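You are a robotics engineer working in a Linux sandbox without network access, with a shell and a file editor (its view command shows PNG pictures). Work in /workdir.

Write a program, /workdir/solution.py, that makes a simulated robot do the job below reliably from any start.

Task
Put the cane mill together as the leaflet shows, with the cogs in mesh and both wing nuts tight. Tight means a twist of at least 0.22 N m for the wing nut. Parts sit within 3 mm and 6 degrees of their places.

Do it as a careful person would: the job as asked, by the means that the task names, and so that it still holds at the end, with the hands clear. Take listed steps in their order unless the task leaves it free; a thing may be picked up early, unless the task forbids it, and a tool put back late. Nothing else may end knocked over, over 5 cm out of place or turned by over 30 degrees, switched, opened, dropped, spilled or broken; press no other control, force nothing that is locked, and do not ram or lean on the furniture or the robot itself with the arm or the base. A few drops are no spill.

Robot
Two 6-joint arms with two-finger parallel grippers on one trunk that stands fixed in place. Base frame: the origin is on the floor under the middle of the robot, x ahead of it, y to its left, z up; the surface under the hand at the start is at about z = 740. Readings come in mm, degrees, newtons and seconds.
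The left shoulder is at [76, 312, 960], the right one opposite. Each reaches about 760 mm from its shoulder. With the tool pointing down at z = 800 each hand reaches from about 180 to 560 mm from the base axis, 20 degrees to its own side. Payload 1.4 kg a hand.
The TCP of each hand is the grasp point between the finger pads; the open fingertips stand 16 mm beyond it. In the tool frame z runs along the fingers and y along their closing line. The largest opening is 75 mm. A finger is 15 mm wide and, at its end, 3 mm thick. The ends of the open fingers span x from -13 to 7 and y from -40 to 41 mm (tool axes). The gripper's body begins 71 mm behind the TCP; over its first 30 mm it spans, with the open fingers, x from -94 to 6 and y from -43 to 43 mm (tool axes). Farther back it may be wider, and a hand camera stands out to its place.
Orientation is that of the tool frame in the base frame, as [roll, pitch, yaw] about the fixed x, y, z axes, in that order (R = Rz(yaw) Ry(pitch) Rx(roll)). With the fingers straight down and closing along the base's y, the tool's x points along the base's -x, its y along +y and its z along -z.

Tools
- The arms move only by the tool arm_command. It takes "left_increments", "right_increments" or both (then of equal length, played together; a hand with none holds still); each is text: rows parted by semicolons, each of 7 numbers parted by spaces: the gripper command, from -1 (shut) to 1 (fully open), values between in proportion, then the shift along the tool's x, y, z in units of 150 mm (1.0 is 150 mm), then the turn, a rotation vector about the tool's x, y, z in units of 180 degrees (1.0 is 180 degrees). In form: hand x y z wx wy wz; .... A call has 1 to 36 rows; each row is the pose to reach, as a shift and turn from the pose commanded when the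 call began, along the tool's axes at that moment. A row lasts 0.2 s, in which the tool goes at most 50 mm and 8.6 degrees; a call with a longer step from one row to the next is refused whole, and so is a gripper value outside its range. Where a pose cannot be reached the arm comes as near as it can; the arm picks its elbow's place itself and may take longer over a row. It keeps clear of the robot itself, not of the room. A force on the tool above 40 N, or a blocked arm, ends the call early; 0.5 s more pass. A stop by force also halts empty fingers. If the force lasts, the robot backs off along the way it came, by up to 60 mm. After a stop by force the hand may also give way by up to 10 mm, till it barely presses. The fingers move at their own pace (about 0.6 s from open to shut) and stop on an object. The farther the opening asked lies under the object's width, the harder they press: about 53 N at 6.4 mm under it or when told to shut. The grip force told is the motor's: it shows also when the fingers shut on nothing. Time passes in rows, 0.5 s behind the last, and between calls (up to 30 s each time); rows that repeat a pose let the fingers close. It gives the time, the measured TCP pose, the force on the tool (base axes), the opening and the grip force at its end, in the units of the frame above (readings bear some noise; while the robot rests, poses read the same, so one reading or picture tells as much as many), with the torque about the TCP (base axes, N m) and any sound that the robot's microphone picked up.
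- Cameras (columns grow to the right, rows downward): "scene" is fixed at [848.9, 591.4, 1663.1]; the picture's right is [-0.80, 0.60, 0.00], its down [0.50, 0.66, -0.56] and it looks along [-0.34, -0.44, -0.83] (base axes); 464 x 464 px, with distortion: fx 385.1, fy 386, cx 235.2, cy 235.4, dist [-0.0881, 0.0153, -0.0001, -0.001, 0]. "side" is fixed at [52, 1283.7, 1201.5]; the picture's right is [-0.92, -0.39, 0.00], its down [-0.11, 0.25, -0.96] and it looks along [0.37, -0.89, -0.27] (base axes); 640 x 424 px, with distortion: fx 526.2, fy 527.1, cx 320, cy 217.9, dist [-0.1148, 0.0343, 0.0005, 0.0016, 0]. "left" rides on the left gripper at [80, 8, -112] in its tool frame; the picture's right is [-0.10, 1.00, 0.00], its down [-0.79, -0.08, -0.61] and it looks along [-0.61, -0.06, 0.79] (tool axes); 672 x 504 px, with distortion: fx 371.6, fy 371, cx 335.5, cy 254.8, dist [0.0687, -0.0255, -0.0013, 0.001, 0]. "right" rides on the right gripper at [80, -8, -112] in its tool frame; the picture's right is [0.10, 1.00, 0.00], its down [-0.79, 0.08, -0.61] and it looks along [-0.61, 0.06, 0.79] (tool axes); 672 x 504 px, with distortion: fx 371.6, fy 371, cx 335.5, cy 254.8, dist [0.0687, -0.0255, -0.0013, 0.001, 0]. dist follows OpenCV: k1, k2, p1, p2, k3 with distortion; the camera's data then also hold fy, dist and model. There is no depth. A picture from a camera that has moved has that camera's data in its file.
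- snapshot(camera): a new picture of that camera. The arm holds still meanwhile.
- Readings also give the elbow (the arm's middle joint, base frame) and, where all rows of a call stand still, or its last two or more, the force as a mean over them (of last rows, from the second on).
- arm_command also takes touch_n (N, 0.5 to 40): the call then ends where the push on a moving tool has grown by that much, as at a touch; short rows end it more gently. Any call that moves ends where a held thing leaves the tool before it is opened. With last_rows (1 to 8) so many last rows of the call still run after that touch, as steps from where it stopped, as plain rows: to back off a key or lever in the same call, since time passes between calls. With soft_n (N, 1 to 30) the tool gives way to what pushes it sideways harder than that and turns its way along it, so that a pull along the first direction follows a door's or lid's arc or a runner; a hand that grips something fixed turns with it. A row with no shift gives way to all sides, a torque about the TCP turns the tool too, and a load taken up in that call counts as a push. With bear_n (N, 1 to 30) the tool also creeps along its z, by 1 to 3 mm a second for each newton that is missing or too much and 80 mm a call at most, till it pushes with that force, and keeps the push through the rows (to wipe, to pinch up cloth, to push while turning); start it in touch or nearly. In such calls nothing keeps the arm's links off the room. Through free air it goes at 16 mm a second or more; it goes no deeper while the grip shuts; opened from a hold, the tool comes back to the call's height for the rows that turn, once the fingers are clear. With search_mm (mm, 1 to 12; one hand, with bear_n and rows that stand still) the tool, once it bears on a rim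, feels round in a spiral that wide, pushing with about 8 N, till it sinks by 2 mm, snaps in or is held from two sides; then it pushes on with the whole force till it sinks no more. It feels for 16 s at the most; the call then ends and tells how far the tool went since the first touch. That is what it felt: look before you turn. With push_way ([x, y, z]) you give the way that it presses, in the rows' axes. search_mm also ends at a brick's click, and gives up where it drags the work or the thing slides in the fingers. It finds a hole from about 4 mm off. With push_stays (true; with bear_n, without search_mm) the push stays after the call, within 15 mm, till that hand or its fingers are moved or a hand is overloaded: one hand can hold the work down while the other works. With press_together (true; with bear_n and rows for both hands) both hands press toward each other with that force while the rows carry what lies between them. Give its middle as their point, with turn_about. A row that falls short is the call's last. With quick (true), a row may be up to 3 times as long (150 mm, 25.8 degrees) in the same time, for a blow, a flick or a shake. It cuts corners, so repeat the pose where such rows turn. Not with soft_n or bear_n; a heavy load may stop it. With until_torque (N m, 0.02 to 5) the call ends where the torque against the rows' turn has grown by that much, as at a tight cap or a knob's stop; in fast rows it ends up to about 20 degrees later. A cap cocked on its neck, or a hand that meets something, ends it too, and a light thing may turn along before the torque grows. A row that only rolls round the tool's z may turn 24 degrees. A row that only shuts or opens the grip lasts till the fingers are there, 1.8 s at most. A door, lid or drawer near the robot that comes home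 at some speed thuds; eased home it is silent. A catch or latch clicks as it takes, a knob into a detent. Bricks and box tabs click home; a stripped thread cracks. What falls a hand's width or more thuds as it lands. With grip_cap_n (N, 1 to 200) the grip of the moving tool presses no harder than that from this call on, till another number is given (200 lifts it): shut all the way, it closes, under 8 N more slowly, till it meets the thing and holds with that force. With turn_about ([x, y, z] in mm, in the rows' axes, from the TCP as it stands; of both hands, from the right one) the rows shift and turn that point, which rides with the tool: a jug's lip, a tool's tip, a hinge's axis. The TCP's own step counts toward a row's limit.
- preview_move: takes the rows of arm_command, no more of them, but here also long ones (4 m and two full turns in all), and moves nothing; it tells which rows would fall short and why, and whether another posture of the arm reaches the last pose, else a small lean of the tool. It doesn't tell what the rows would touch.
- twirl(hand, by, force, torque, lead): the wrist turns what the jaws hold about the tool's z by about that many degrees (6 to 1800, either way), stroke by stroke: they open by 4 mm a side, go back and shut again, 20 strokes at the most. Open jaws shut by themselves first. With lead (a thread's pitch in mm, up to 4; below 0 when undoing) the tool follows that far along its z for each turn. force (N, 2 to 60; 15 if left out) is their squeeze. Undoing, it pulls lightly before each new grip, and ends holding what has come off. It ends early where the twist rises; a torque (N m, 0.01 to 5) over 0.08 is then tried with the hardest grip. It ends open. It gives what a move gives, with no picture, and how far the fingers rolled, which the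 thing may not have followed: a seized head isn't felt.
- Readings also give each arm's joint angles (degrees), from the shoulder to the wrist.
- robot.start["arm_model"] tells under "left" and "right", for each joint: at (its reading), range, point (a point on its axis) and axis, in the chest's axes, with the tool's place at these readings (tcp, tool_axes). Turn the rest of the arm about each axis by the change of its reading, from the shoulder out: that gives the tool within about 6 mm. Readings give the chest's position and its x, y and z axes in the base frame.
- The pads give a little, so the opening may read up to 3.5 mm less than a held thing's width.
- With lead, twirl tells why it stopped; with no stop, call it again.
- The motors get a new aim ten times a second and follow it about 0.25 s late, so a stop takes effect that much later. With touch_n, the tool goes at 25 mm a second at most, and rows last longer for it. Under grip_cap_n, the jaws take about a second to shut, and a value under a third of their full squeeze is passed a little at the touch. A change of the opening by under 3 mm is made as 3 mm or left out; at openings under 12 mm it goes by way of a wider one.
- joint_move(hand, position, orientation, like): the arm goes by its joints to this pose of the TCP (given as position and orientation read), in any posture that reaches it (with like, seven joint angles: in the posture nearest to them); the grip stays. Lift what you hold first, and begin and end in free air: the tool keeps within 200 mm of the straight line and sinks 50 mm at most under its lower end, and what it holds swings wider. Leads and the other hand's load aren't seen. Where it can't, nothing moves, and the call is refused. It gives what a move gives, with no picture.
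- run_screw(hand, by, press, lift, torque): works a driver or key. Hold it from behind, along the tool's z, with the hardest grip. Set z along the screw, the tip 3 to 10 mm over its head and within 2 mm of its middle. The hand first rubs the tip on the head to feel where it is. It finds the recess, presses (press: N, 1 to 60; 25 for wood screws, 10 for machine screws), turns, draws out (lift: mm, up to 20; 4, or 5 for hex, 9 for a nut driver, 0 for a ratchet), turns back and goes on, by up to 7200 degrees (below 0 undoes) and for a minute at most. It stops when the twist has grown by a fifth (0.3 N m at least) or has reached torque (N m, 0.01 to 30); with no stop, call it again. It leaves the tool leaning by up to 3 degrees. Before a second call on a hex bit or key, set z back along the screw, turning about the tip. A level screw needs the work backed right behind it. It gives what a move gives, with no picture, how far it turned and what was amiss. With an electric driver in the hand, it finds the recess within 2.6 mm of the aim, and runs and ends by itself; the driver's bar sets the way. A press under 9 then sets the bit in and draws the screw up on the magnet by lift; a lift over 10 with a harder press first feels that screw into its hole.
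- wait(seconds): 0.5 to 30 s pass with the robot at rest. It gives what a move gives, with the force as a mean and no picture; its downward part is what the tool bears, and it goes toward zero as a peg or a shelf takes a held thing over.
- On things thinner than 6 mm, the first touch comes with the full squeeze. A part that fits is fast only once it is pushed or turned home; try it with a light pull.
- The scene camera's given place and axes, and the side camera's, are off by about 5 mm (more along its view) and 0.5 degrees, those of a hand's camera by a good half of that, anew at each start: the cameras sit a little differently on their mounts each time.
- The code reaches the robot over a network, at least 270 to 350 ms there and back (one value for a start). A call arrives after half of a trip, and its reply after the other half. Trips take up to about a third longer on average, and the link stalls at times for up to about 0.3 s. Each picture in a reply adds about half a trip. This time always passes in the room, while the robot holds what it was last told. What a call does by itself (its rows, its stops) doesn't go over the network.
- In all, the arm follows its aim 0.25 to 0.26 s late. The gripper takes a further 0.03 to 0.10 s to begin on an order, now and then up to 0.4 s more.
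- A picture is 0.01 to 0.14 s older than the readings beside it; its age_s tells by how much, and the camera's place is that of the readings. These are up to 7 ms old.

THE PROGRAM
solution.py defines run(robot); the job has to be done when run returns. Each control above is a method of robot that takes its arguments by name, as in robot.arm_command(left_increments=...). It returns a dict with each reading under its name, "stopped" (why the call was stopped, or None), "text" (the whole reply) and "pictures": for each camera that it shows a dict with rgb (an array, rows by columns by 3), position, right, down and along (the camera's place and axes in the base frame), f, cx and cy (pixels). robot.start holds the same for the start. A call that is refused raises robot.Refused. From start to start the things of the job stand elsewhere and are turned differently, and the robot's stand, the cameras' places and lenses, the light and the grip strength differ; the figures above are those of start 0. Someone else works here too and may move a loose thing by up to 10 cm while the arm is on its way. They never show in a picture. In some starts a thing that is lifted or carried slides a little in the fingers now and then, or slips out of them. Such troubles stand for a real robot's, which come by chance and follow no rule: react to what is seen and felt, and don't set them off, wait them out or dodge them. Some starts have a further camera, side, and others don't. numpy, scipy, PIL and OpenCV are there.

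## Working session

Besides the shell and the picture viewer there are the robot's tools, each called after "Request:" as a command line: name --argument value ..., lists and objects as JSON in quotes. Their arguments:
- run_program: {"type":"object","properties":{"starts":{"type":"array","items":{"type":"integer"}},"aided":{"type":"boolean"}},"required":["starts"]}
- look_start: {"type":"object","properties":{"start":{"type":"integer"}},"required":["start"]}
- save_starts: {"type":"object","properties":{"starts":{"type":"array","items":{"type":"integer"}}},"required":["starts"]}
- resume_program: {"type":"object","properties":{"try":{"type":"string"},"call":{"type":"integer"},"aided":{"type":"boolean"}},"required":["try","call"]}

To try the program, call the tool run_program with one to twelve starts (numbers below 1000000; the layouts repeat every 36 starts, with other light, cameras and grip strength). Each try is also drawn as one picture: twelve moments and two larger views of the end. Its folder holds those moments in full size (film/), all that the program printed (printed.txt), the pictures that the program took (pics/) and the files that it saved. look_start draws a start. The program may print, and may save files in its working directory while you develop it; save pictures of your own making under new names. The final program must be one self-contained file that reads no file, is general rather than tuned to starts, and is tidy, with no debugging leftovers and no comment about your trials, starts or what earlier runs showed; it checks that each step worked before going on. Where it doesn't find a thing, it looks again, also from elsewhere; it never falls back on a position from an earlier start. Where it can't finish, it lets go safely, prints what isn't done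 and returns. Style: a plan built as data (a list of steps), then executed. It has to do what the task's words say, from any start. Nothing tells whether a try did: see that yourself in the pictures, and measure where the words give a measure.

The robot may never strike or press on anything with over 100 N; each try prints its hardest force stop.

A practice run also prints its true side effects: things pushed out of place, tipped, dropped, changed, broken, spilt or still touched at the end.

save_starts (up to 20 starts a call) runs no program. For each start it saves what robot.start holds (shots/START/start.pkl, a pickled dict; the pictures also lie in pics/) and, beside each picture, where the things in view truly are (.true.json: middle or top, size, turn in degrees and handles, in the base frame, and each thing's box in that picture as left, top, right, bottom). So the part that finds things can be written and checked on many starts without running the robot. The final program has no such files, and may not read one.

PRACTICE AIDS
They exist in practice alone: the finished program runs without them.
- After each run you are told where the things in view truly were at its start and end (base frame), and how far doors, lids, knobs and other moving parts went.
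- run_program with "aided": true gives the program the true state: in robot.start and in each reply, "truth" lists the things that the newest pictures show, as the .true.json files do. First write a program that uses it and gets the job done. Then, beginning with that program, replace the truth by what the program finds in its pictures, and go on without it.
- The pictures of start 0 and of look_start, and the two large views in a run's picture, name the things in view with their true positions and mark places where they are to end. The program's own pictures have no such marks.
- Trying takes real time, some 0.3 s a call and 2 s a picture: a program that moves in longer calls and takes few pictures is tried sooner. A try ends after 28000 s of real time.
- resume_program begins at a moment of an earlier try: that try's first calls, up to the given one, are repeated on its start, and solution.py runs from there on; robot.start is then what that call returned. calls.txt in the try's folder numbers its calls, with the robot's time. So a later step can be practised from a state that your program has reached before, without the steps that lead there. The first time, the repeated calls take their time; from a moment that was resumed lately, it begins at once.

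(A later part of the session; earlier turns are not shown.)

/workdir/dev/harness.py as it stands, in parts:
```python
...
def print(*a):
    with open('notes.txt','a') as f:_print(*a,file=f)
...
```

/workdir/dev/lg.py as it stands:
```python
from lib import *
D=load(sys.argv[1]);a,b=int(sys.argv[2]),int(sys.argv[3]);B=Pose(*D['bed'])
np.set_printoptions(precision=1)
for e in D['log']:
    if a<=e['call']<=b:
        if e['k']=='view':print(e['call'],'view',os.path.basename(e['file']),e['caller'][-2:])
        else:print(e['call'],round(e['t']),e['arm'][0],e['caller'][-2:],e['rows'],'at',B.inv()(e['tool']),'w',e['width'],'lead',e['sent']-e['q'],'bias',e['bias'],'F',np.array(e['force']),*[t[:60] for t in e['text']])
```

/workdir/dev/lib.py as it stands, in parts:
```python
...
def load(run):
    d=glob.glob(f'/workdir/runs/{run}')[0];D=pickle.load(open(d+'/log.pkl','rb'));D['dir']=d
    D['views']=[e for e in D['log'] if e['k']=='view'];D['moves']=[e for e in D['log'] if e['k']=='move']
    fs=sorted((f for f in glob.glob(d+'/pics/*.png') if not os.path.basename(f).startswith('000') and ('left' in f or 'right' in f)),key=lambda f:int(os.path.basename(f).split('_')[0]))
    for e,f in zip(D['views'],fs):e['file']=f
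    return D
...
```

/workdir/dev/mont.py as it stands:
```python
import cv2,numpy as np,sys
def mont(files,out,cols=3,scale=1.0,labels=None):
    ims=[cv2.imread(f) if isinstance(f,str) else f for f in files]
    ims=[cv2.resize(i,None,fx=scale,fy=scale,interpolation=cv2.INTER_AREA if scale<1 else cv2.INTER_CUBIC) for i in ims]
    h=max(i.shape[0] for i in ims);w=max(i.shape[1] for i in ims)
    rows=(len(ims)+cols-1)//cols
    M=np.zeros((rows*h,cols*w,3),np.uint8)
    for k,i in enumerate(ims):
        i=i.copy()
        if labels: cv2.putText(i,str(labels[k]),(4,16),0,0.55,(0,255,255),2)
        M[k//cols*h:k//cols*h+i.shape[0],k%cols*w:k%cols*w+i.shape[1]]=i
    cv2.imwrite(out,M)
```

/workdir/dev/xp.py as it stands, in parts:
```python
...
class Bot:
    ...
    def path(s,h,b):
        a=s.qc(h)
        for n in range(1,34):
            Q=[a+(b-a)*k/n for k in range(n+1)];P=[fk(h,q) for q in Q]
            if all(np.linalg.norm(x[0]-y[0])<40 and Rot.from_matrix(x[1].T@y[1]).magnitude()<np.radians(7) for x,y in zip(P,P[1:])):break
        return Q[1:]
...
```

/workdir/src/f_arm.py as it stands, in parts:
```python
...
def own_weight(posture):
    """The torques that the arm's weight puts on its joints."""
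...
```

View /workdir/dev/m0.png

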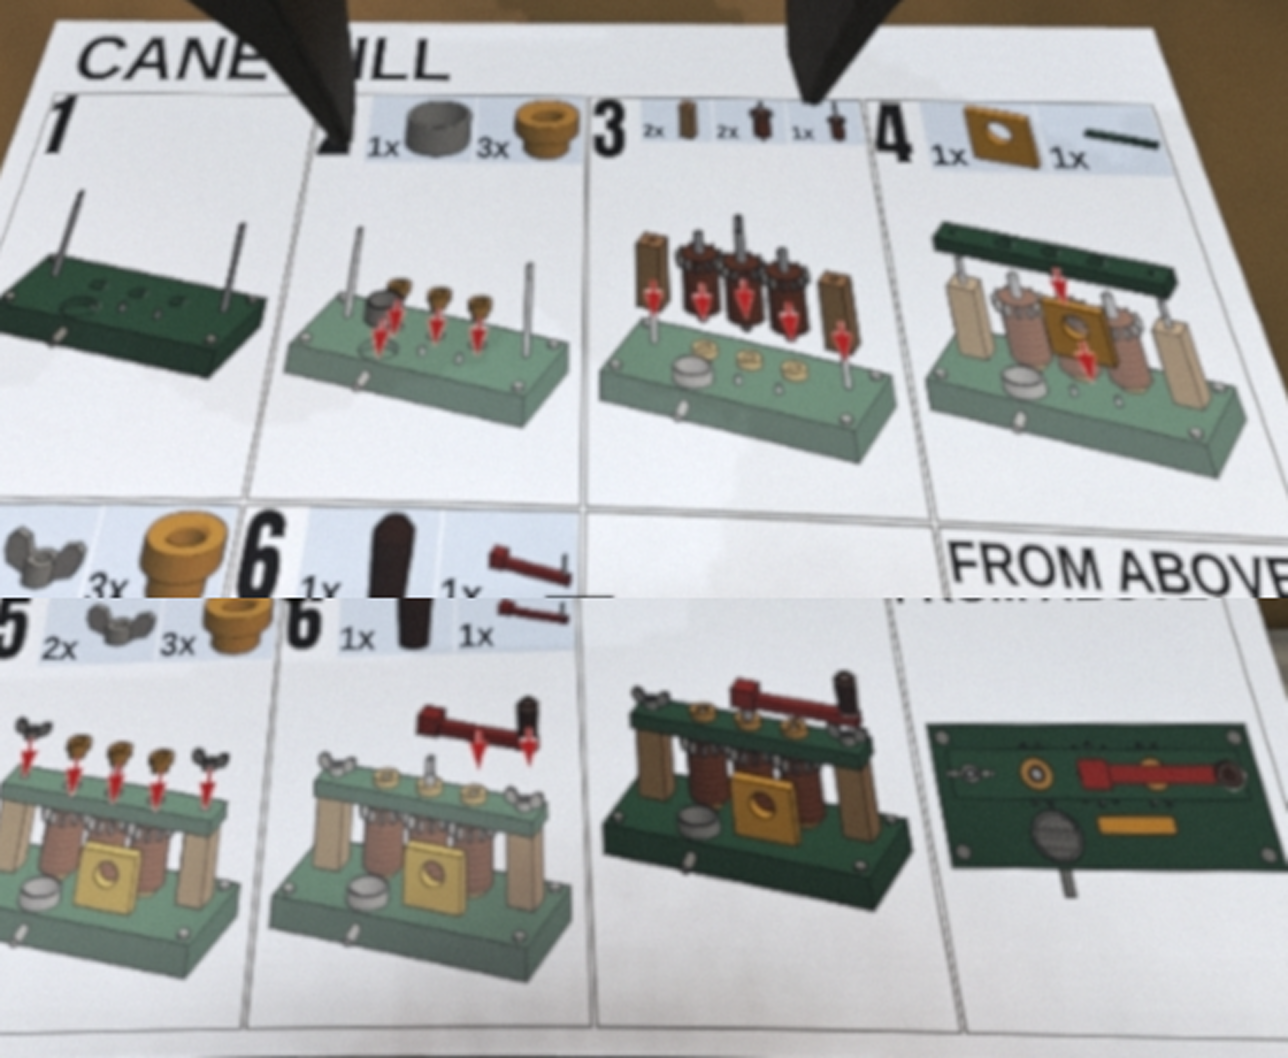

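```bash
cd /workdir; grep -l "left the tool" runs/*/notes.txt runs/*/printed.txt; grep -B4 -A3 "left the tool" runs/*/notes.txt runs/*/printed.txt | cut -c1-220; echo; grep -c took runs/01[0-8]*/notes.txt | tr '\n' ' '; grep -h took runs/01[6-8]*/notes.txt | wc -l; cat runs/018_start24/notes.txt | cut -c1-170; cat runs/018_start4/notes.txt | cut -c1-170
```

```text
runs/013_start24/printed.txt
runs/013_start24/printed.txt-!! heard thud
runs/013_start24/printed.txt:stopped stopped in row 9 (left hand): the held thing left the tool; the commanded pose is now the measured one
runs/013_start24/printed.txt-real 166 cpu 27 MB 334
runs/013_start24/printed.txt-Traceback (most recent call last):
runs/013_start24/printed.txt-  File "<frozen runpy>", line 203, in _run_module_as_main
--
runs/013_start24/printed.txt-    cell.go(arm,aim(40),rest=2);cell.look(arm)
runs/013_start24/printed.txt-    ~~~~~~~^^^^^^^^^^^^^^^^^^^^
runs/013_start24/printed.txt-  File "/workdir/src/h_cell.py", line 85, in go
runs/013_start24/printed.txt-    raise Trouble(f"the {arm.name} arm was stopped: {stopped}")
runs/013_start24/printed.txt:<run_path>.Trouble: the left arm was stopped: stopped in row 9 (left hand): the held thing left the tool; the commanded pose is now the measured one

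runs/018_start13/notes.txt:2 runs/018_start24/notes.txt:1 runs/018_start30/notes.txt:2 runs/018_start33/notes.txt:4 runs/018_start4/notes.txt:6 runs/018_start7/notes.txt:0 15
post1 cost 10.2 lean [ 8.2 -0.2 -5.7]
    44 109 took 28.9 [-0.7  0.6 -2.3] [1.2 0.  1. ]
    48 120 looked [  2.4   7.2 139.2] [ 1.6 -1.   0.3] F [ 2.  -2.6  4. ]
    52 128 aimed 5.7 0.0 [  4.2   5.6 138.5] [ 1.2 -0.4 -1.1] F [2.5 0.4 2.1]
    53 132 sunk [  4.3   5.4 137. ] [ 1.  -0.  -1.5] F [-3.1  1.9  4. ]
    54 134 pressed [  3.7   4.9 135.3] [ 0.9  0.2 -1.8] F [-0.5  1.8 10.7]
      stopped it fell short []
    56 152 searched [ -2.4   5.6 137.9] [-4.7  4.1 -4.7] F [ 0.6 -1.1  3.1]
    59 155 looked [  0.9   5.5 136.2] [ 2.1 -0.7  0.6] F [0.2 0.5 5.1]
    63 164 aimed 6.2 0.0 [  1.6   6.7 137. ] [ 2.1 -0.9  0. ] F [ 1.9 -0.5  3. ]
    64 167 sunk [  1.6   7.  135.4] [ 2.  -0.8 -0. ] F [-2.   3.4  4.3]
    65 169 pressed [  1.9   6.  134.2] [ 1.9 -0.6 -0.3] F [ 0.3  0.8 10.9]
      stopped stopped in row 2 (left hand): it sank and bears again, or is held from two sides; the comm [[-9.9, 0.1, -11.8]]
    66 181 searched [ -0.7  -9.5 124.8] [-4.4  0.7 -2.7] F [ 0.  -0.6 -0.1]
      stopped it fell short []
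    68 195 searched [ 2.  -4.6 70.4] [-2.  -0.8 -2.4] F [-0.5  0.8 -0.7]
    69 198 home [ 2.7  2.1 20.2] [ 2.7 -0.7  1. ] F [-5.3  2.7 11.4]
      stopped it fell short []
    71 216 searched [ 2.8 -0.1 21.9] [ 0.  -0.9  2. ] F [-1.9 -0.7  2.5]
    74 222 looked [  1.3  -1.6 107.4] [-1.7  0.9 -0.6] F [ 3.9 -4.6 -0.2]
    78 232 aimed 1.2 0.0 [  0.5  -1.  105.4] [-1.7  1.2 -0.9] F [ 1.2  0.3 -1.3]
    79 233 sunk [  0.2  -0.8 106.4] [-1.6  1.1 -0.7] F [ 3.  -2.4 -2.7]
    80 235 pressed [  0.2  -3.1 104.1] [-2.   1.  -0.5] F [ 3.3 -3.2  1.3]
    81 239 home [ 0.9  4.1 19.9] [2.7 0.3 0.7] F [-4.8  0.8 10.2]
      stopped it fell short []
    83 257 searched [ 1.4  3.2 22.1] [ 1.  -0.2  1.5] F [-1.   0.1  1.6]
    86 262 looked [ -0.1   0.3 125.9] [ 0.5 -0.4  0.2] F [ 3.6 -3.2 -0.4]
    87 265 aimed 0.5 0.0 [  0.2   0.4 126. ] [ 0.5  0.1 -0.9] F [ 2.8 -2.3  0.1]
    88 268 sunk [  0.2   0.2 118.9] [ 0.2  0.6 -1. ] F [ 0.8 -1.   0.8]
    89 269 pressed [  0.6  -0.6 117.4] [ 0.1  0.8 -1.2] F [-1.   1.4  7. ]
      stopped stopped in row 2 (left hand): it sank and bears again, or is held from two sides; the comm [[-5.3, 0.0, -9.2]]
    90 282 searched [  0.   -5.6 110.4] [-0.2  0.8 -0.5] F [ 2.2  0.  -0.2]
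      stopped stopped in row 2 (left hand): it sank and bears again, or is held from two sides; the comm [[1.8, -0.1, -17.0]]
    91 289 searched [ 1.7 -0.9 93.1] [ 1.6 -0.4  0.1] F [ 0.  -0.4 -0.3]
    92 292 home [ 1.1  2.  20.8] [ 1.3 -0.3 -0.1] F [-5.5  1.8 11. ]
      stopped it fell short []
    94 310 searched [ 0.5  0.1 23.4] [-1.8 -1.  -3.2] F [-1.4  0.3  1.3]
post1',30:'post0 post1 strainer guide',33:'strainer guide post0 post1',7:'guide strainer bush0 side0',24:'post1 bush2 side2 strainer'}[s].split():do(cell,n)
                                                                                                                                                                          
  File "<string>", line 11, in do
  File "/workdir/src/k_put.py", line 55, in put
    raise Trouble(f"the {thing.kind} does not go into its place")
<run_path>.Trouble: the post does not go into its place

real 509 cpu 28 MB 306
bush0 cost 4.5 lean [ 1.6 -0.6 -9.8]
    45 120 took 26.4 [ 0.   0.2 -2. ] [1.  0.  1.2]
    49 130 looked [-0.   2.  21.7] [ 0.4 -0.2  0.1] F [-2.9  3.5 -1.4]
    53 140 aimed 1.9 2.0 [ 0.7  1.1 23.4] [ 0.1 -0.7  0. ] F [-2.5  2.   0.4]
    54 143 sunk [ 0.9  1.4 10.8] [-0.3 -0.5  0. ] F [-1.1  0.4  0. ]
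    55 145 pressed [ 0.6  0.4 -0.1] [-0.8 -0.3  0. ] F [-1.5  1.3  3.1]
    58 148 left [ 0.2 -0.8  0.9  0.1  0.1  0. ] 0.6 70.8
bush1 cost 5.2 lean [ 2.2 -1.3 -9.7]
    69 180 took 26.7 [-0.3 -0.5 -2. ] [ 1.3  0.2 -2.1]
    73 191 looked [-0.8  1.1 21.9] [ 0.3 -0.2  0.1] F [-3.6  3.1 -0.7]
    75 197 aimed 0.4 7.0 [ 1.6  2.6 20. ] [ 0.6 -0.8 -0. ] F [ 1.  -0.2 -1. ]
    76 199 sunk [ 0.9  1.6 12. ] [-0.1 -0.5 -0.1] F [-3.9  2.3 -1.3]
    77 201 pressed [ 1.4  1.2 10.8] [-0.2 -0.5 -0.2] F [-4.2  3.4  4.8]
      stopped stopped in row 2 (left hand): it sank and bears again, or is held from two sides; the comm [[-2.5, 1.7, -6.7]]
    78 211 searched [-2.7  0.1  5.6] [-0.5 -0.1  0.1] F [-0.4 -0.1  1.7]
    81 214 left [ 1.9  2.1 -0.1  0.4  0.6 -0. ] 0.5 70.8
bush2 cost 6.3 lean [ 4.  -1.4 -9.1]
    91 245 took 26.4 [ 0.7 -0.3 -1.9] [ 0.8 -0.  -0.1]
    95 256 looked [ 0.6 -0.8 23.5] [ 0.8 -0.1 -0. ] F [-3.5  3.6 -0.4]
    99 267 aimed 2.1 5.0 [ 4.2  5.2 26.2] [ 1.9 -1.1 -0. ] F [ 0.5 -0.9  0. ]
    100 270 sunk [ 0.7  2.9 13.3] [ 1.  -0.   0.3] F [-0.6  0.9  2.9]
    101 271 pressed [ 1.1  1.8 11.7] [0.8 0.  0.1] F [-1.2  0.2  6.4]
      stopped stopped in row 2 (left hand): it sank and bears again, or is held from two sides; the comm [[-4.6, 3.2, -9.4]]
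    102 281 searched [-3.7 -1.7  4.4] [-0.7  1.   0.1] F [-1.   0.3  1.5]
    105 284 left [ 0.2  0.2  1.6 -0.3 -0.7  0. ] 0.5 70.8
side0 cost 3.7 lean [ 3.2 -1.3 -9.4]
    116 310 took 11.2 [-0.5 -0.5 -4. ] [ 1.1 -0.1 -0.2]
    120 318 looked [-4.7 -2.5 18.6] [-0.7  0.4  0.2] F [ 0.3 -0.6 -2.3]
    121 321 aimed 0.4 0.0 [ 0.3  1.5 19.1] [-0.1 -0.5  0. ] F [-0.8  0.9 -1.8]
    122 323 sunk [ 0.7 -0.1 12.3] [-0.7 -0.4 -0.1] F [-0.6  1.1 -2.6]
    123 324 pressed [ 0.2 -1.2  1.2] [-1.3 -0.1 -0.1] F [1.  0.2 1.5]
    124 326 home [-0.2  0.3  2.2] [ 0.2  0.  -0.1] F [ 2.5 -1.7  1.9]
      stopped it fell short []
    126 344 searched [0.1 2.9 2.7] [2.  1.  0.6] F [-1.3  1.4 -0.6]
    129 349 looked [ 4.  -3.6 21.9] [-0.7  0.  -0.5] F [-0.1 -0.2 -1.4]
    132 356 aimed 0.6 0.0 [ 1.5  3.  23.3] [ 0.8  1.  -0.1] F [-0.8 -0.2 -2.7]
    133 358 sunk [ 1.2  2.3 15.1] [ 0.   1.2 -0. ] F [-4.9  1.5 -2.2]
    134 360 pressed [-0.5 -1.4  1.7] [-1.4  1.8 -0.1] F [-3.4  0.5  0. ]
    135 362 home [ 0.4 -0.2  2.5] [-0.1 -0.1 -0.1] F [ 2.1 -0.7  2.1]
      stopped it fell short []
    137 380 searched [3.9 2.2 2.9] [ 2.3  0.4 -0.2] F [-1.4  1.   0.1]
    140 385 looked [ 1.9 -1.2 24.2] [-0.7  0.2 -0.5] F [ 0.2 -0.3 -1.9]
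    144 395 aimed 0.9 0.0 [ 2.   4.9 26.2] [ 0.6  0.6 -0.3] F [-1.9  0.5 -2.6]
    145 397 sunk [ 1.5  5.6 17.5] [ 0.1  0.8 -0.2] F [-2.1  2.1 -0.6]
    146 399 pressed [ 2.   4.6 16.3] [-0.2  0.9 -0.2] F [-1.2  0.5  4.4]
      stopped stopped in row 2 (left hand): it sank and bears again, or is held from two sides; the comm [[-11.3, 5.9, -15.1]]
    147 409 searched [ -6.2 -10.5   2.7] [-2.8  1.6 -0.4] F [-0.1  0.4  2.8]
    148 410 home [-4.6 -9.4  3.2] [-1.4  0.6 -0.1] F [ 2.4 -1.2  4.4]
      stopped it fell short []
    150 428 searched [ 2.3 -1.1  3.3] [ 3.7 -0.7  0.6] F [-2.6  0.7 -1.6]
    153 433 looked [ 3.9  1.6 24.4] [ 0.4 -0.5 -0.3] F [ 0.4 -0.5 -1.9]
    154 435 aimed 0.6 0.0 [ 0.8  2.4 24.2] [ 0.6  0.2 -0. ] F [-1.7  0.4 -3.7]
    155 438 sunk [-0.4  0.2 13.5] [-0.3  0.6 -0.1] F [-2.   0.5 -1.8]
    156 440 pressed [-1.5 -1.5  1. ] [-1.3  1.1 -0.1] F [-2.9  0.7  1.4]
    159 443 left [-0.1 -0.   1.2 -0.  -0.  -1. ] 0.6 132.9
drive cost 5.3 lean [ 3.9 -1.6 -9.1]
    171 469 took 11.2 [ 0.4 -0.6 -3.3] [-0.2  0.1 -1.6]
    175 482 looked [ 1.7 -4.4 17.1] [-1.  -0.6  0.1] F [ 0.6 -1.9  3.8]
    179 491 aimed 3.7 0.0 [-3.  -0.6 17.8] [-0.3  0.2  0.6] F [-1.5  0.2 -0.8]
    180 493 sunk [-2.6 -1.2 16.7] [-0.4  0.2  0.6] F [-4.8  2.9  1.1]
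    181 495 pressed [-0.1 -0.2  0.8] [-1.   0.3  0.4] F [-0.2 -0.9  2.1]
    184 499 left [ 0.5  0.7  1.4 -0.1  0.1  0.3] 0.6 139.3
side2 cost 7.0 lean [ 5.7 -0.9 -8.2]
    193 519 took 11.2 [-0.8 -0.4 -3.7] [-0.9 -0.1  0.4]
                                           ~~^^^^^^^^
  File "<string>", line 11, in do
  File "/workdir/src/k_put.py", line 45, in put
    cell.go(arm, over(entry + 30), rest=2)
    ~~~~~~~^^^^^^^^^^^^^^^^^^^^^^^^^^^^^^^
  File "/workdir/src/h_cell.py", line 83, in go
    stopped = arm.travel(self.route(arm, arm.posture_for(pose)), pace=0.8 if arm.held else 1.0, **options)
                         ~~~~~~~~~~^^^^^^^^^^^^^^^^^^^^^^^^^^^^
  File "/workdir/src/h_cell.py", line 79, in route
    raise Trouble(f"no clear way for the {arm.name} arm")
<run_path>.Trouble: no clear way for the left arm

real 871 cpu 72 MB 324
```

```bash
cd /workdir; cat runs/013_start24/printed.txt | head -30 | cut -c1-200; cat runs/013_start24/calls.txt | tail -12; cd dev; python3 lg.py 013_start24 38 60 2>&1| cut -c1-230 | tail -12; grep -h "dropped\|fell\|slip" ../runs/*/printed.txt | head
```

```text
!! heard thud
stopped stopped in row 9 (left hand): the held thing left the tool; the commanded pose is now the measured one
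real 166 cpu 27 MB 334
Traceback (most recent call last):
  File "solution.py", line 10, in run
    cell.go(arm,aim(40),rest=2);cell.look(arm)
    ~~~~~~~^^^^^^^^^^^^^^^^^^^^
  File "/workdir/src/h_cell.py", line 85, in go
    raise Trouble(f"the {arm.name} arm was stopped: {stopped}")
<run_path>.Trouble: the left arm was stopped: stopped in row 9 (left hand): the held thing left the tool; the commanded pose is now the measured one
36 92.7 s snapshot
37 95.0 s arm_command
38 95.3 s snapshot
39 96.9 s arm_command
40 98.7 s arm_command
41 100.2 s arm_command
42 101.6 s arm_command
43 103.0 s arm_command
44 104.5 s arm_command
45 106.1 s arm_command
46 108.7 s arm_command
47 113.2 s arm_command
38 view 049_left.png ['run', 'take']
39 97 l ['take', 'grip'] 3 at [-393.8 -149.4   17.1] w 44.0 lead [-0.2  0.9  0.6 -0.7  0.5  0.3] bias [-0.   0.3 -0.2 -0.4 -0.1 -0.2] F [0.  0.  1.2]
40 99 l ['slide', 'follow'] 5 at [-392.6 -150.4   -7.5] w 44.0 lead [-0.4  1.   0.5 -0.9 -0.6 -0.7] bias [-0.   0.3 -0.2 -0.4 -0.1 -0.2] F [ 0.4 -0.4  1.4]
41 100 l ['settle', 'follow'] 3 at [-394.6 -146.7   -6.9] w 44.0 lead [-0.4  0.8 -0.7  0.2 -0.5 -0.7] bias [-0.1  0.3 -0.3 -0.4 -0.1 -0.2] F [-1.7 -0.5  0.7]
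42 102 l ['settle', 'follow'] 3 at [-392.3 -148.5   -8. ] w 44.0 lead [-0.3 -0.6  0.7  0.3  0.3 -0.6] bias [-0.1  0.2 -0.  -0.3 -0.1 -0.2] F [ 1.   1.1 -0.4]
43 103 l ['settle', 'follow'] 3 at [-393.7 -151.2   -8.5] w 44.0 lead [ 0.  -0.7  0.5  0.5 -0.5  0.4] bias [-0.   0.1  0.  -0.2 -0.1 -0.2] F [ 1.4 -0.1 -0.6]
44 104 l ['settle', 'follow'] 3 at [-391.9 -150.3   -8.4] w 44.0 lead [-0.3 -0.9 -0.8  0.5  0.4  0.4] bias [-0.2 -0.  -0.1 -0.1 -0.1 -0.1] F [-0.7  0.1 -1.3]
45 106 l ['take', 'grip'] 3 at [-391.6 -150.5   -8.3] w 26.2 lead [-0.3 -0.9 -0.7  0.3  0.2  0.3] bias [-0.1 -0.1 -0.2 -0.1 -0.1 -0.1] F [-0.5 -0.1 -0.3]
46 109 l ['slide', 'follow'] 9 at [-390.5 -152.1   33.8] w 26.2 lead [-0.2 -1.4 -0.8  0.4  0.2  0.3] bias [-0.1 -0.1 -0.2 -0.1 -0.1 -0.1] F [ 0.1 -0.1 -2.1]
47 113 l ['travel', 'follow'] 33 at [-272.2  -92.5  156.7] w 0.0 lead [0. 0. 0. 0. 0. 0.] bias [-0.1 -0.4 -0.2 -0.2 -0.1 -0.1] F [-0.9  0.  -1.5] h e a r d :   t h u d 
 s t o p p e d   i n   r o w   9   ( l e f t   h a n d ) :   t h e   h e l d   t h i n g   l e f t   t h e   t o o l ;   t h e   c o m m a n d e d   p o s e   i s   n o w   t h e   m e a s u r e d   o n e
```

View /workdir/runs/013_start24/film.png

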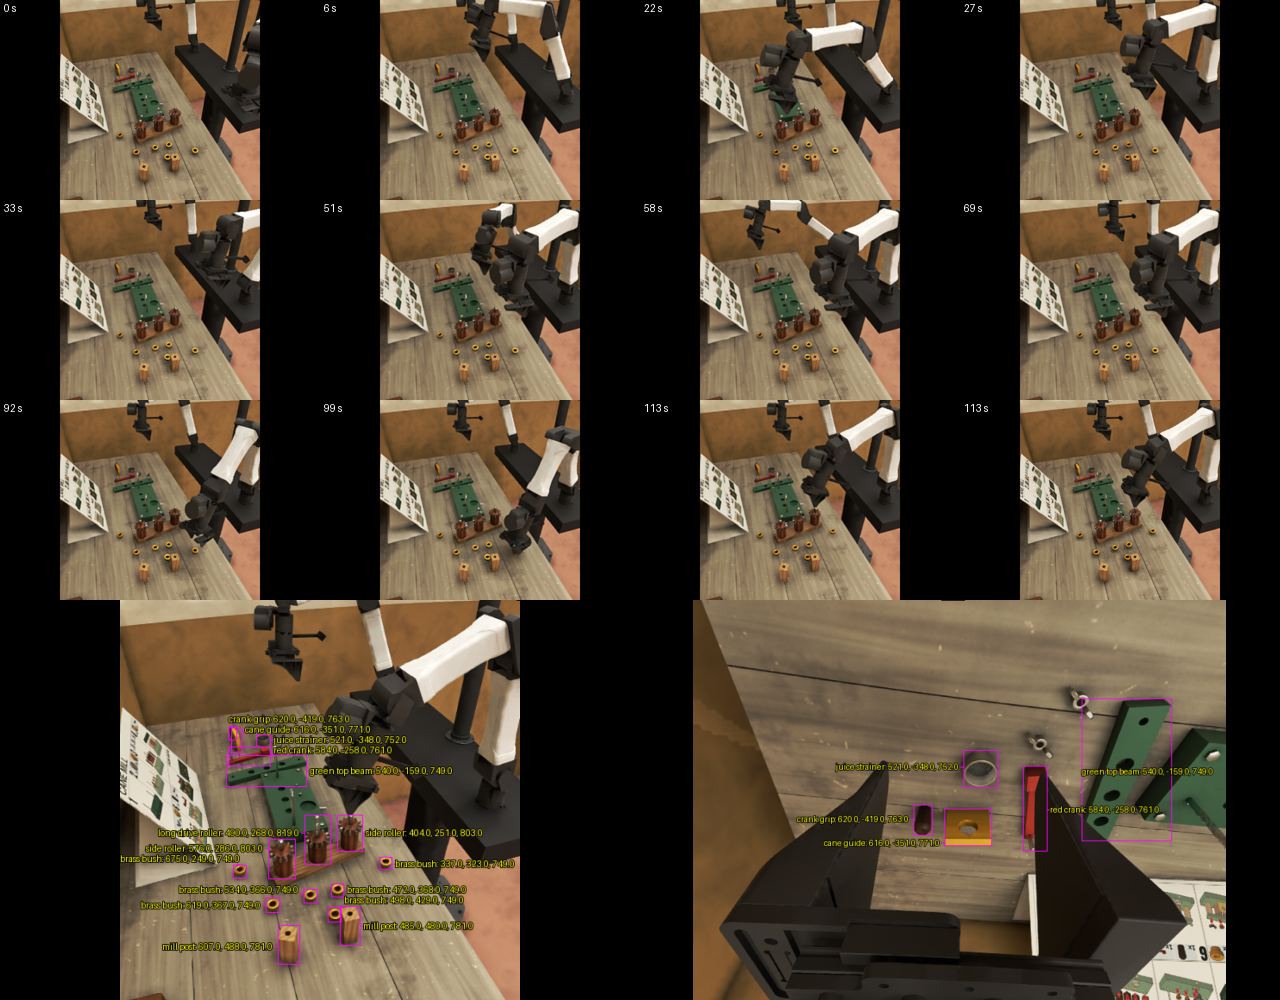

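```bash
cd /workdir/dev; cat > an3.py <<'E'
from lib import *
import itertools
R=[]
for d in sorted(glob.glob('/workdir/runs/01[068]_*')):
    try:D=load(os.path.basename(d))
    except Exception as e:continue
    for e in D['moves']:
        if e['caller'][-1]!='follow' or e['text'] and any('stopped' in t for t in e['text']) or 'feel_in' in e['caller'] or e['held'] and e['caller'][-2]!='travel':continue
        if e['held'] and 'roller' in e['held']:continue
        g=own_weight(e['q']);dq=e['q']-e['q0']
        for j in range(6):
            if abs(dq[j])>1.5 and np.sign(dq[j])==e['ways'][j]:R.append((hash(d+e['arm'])%100000,j,e['ways'][j],g[j],(e['sent']-e['q'])[j],abs(dq[j]),e['caller'][-2]=='travel'))
R=np.array(R)
for j in range(6):
    r=R[R[:,1]==j];A=np.c_[np.ones(len(r)),r[:,3],r[:,2],r[:,2]*abs(r[:,3])];x=np.linalg.lstsq(A,r[:,4],rcond=None)[0]
    print(j,len(r),'g %.1f±%.1f'%(r[:,3].mean(),r[:,3].std()),x,'res',(r[:,4]-A@x).std().round(2),'+ %.2f±%.2f - %.2f±%.2f'%tuple(f(r[r[:,2]==s,4]) for s in(1,-1) for f in(np.mean,np.std)))
    o=[];res=[]
    for k in np.unique(r[:,0]):
        s=r[r[:,0]==k]
        if min((s[:,2]>0).sum(),(s[:,2]<0).sum())>=5:
            a=A[r[:,0]==k];B=np.c_[np.ones(len(s)),s[:,2]] if j not in(1,2) else np.c_[s[:,3]/r[:,3].mean(),a[:,2:]@x[2:]/(x[2]+x[3]*abs(r[:,3]).mean())];y=np.linalg.lstsq(B,s[:,4],rcond=None)[0];o.append(y);res.append((s[:,4]-B@y).std());
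            B=np.c_[np.ones(len(s)),s[:,2]];res[-1]=(res[-1],(s[:,4]-B@np.linalg.lstsq(B,s[:,4],rcond=None)[0]).std())
    o=np.array(o);print('   per arm',len(o),'bias',o[:,0].mean().round(2),o[:,0].std().round(2),'band',o[:,1].mean().round(2),o[:,1].std().round(2),'res',np.mean(res,0))
E
python3 an3.py
```

```text
0 324 g 0.0±0.0 [-0.    0.    0.31  0.  ] res 0.13 + 0.31±0.13 - -0.32±0.13
   per arm 14 bias -0.0 0.03 band 0.31 0.04 res [0.1 0.1]
1 344 g 8.5±2.0 [ 0.25 -0.05  0.43  0.09] res 0.28 + 1.03±0.29 - -1.21±0.38
   per arm 16 bias -0.17 0.07 band 1.14 0.09 res [0.21 0.27]
2 333 g 5.2±0.4 [-0.73  0.13  1.25 -0.11] res 0.49 + 0.64±0.32 - -0.75±0.63
   per arm 13 bias -0.07 0.16 band 0.73 0.09 res [0.4 0.4]
3 357 g 0.4±0.3 [ 0.02 -0.28  0.49  0.25] res 0.3 + 0.51±0.35 - -0.72±0.28
   per arm 12 bias -0.11 0.12 band 0.63 0.12 res [0.27 0.27]
4 170 g -0.0±0.1 [ 0.   -0.66  0.55  0.42] res 0.14 + 0.63±0.15 - -0.62±0.15
   per arm 2 bias 0.02 0.07 band 0.64 0.12 res [0.13 0.13]
5 214 g 0.0±0.0 [-0.01  7.31  0.61 -6.92] res 0.16 + 0.59±0.16 - -0.61±0.15
   per arm 4 bias -0.03 0.05 band 0.59 0.07 res [0.11 0.11]
```

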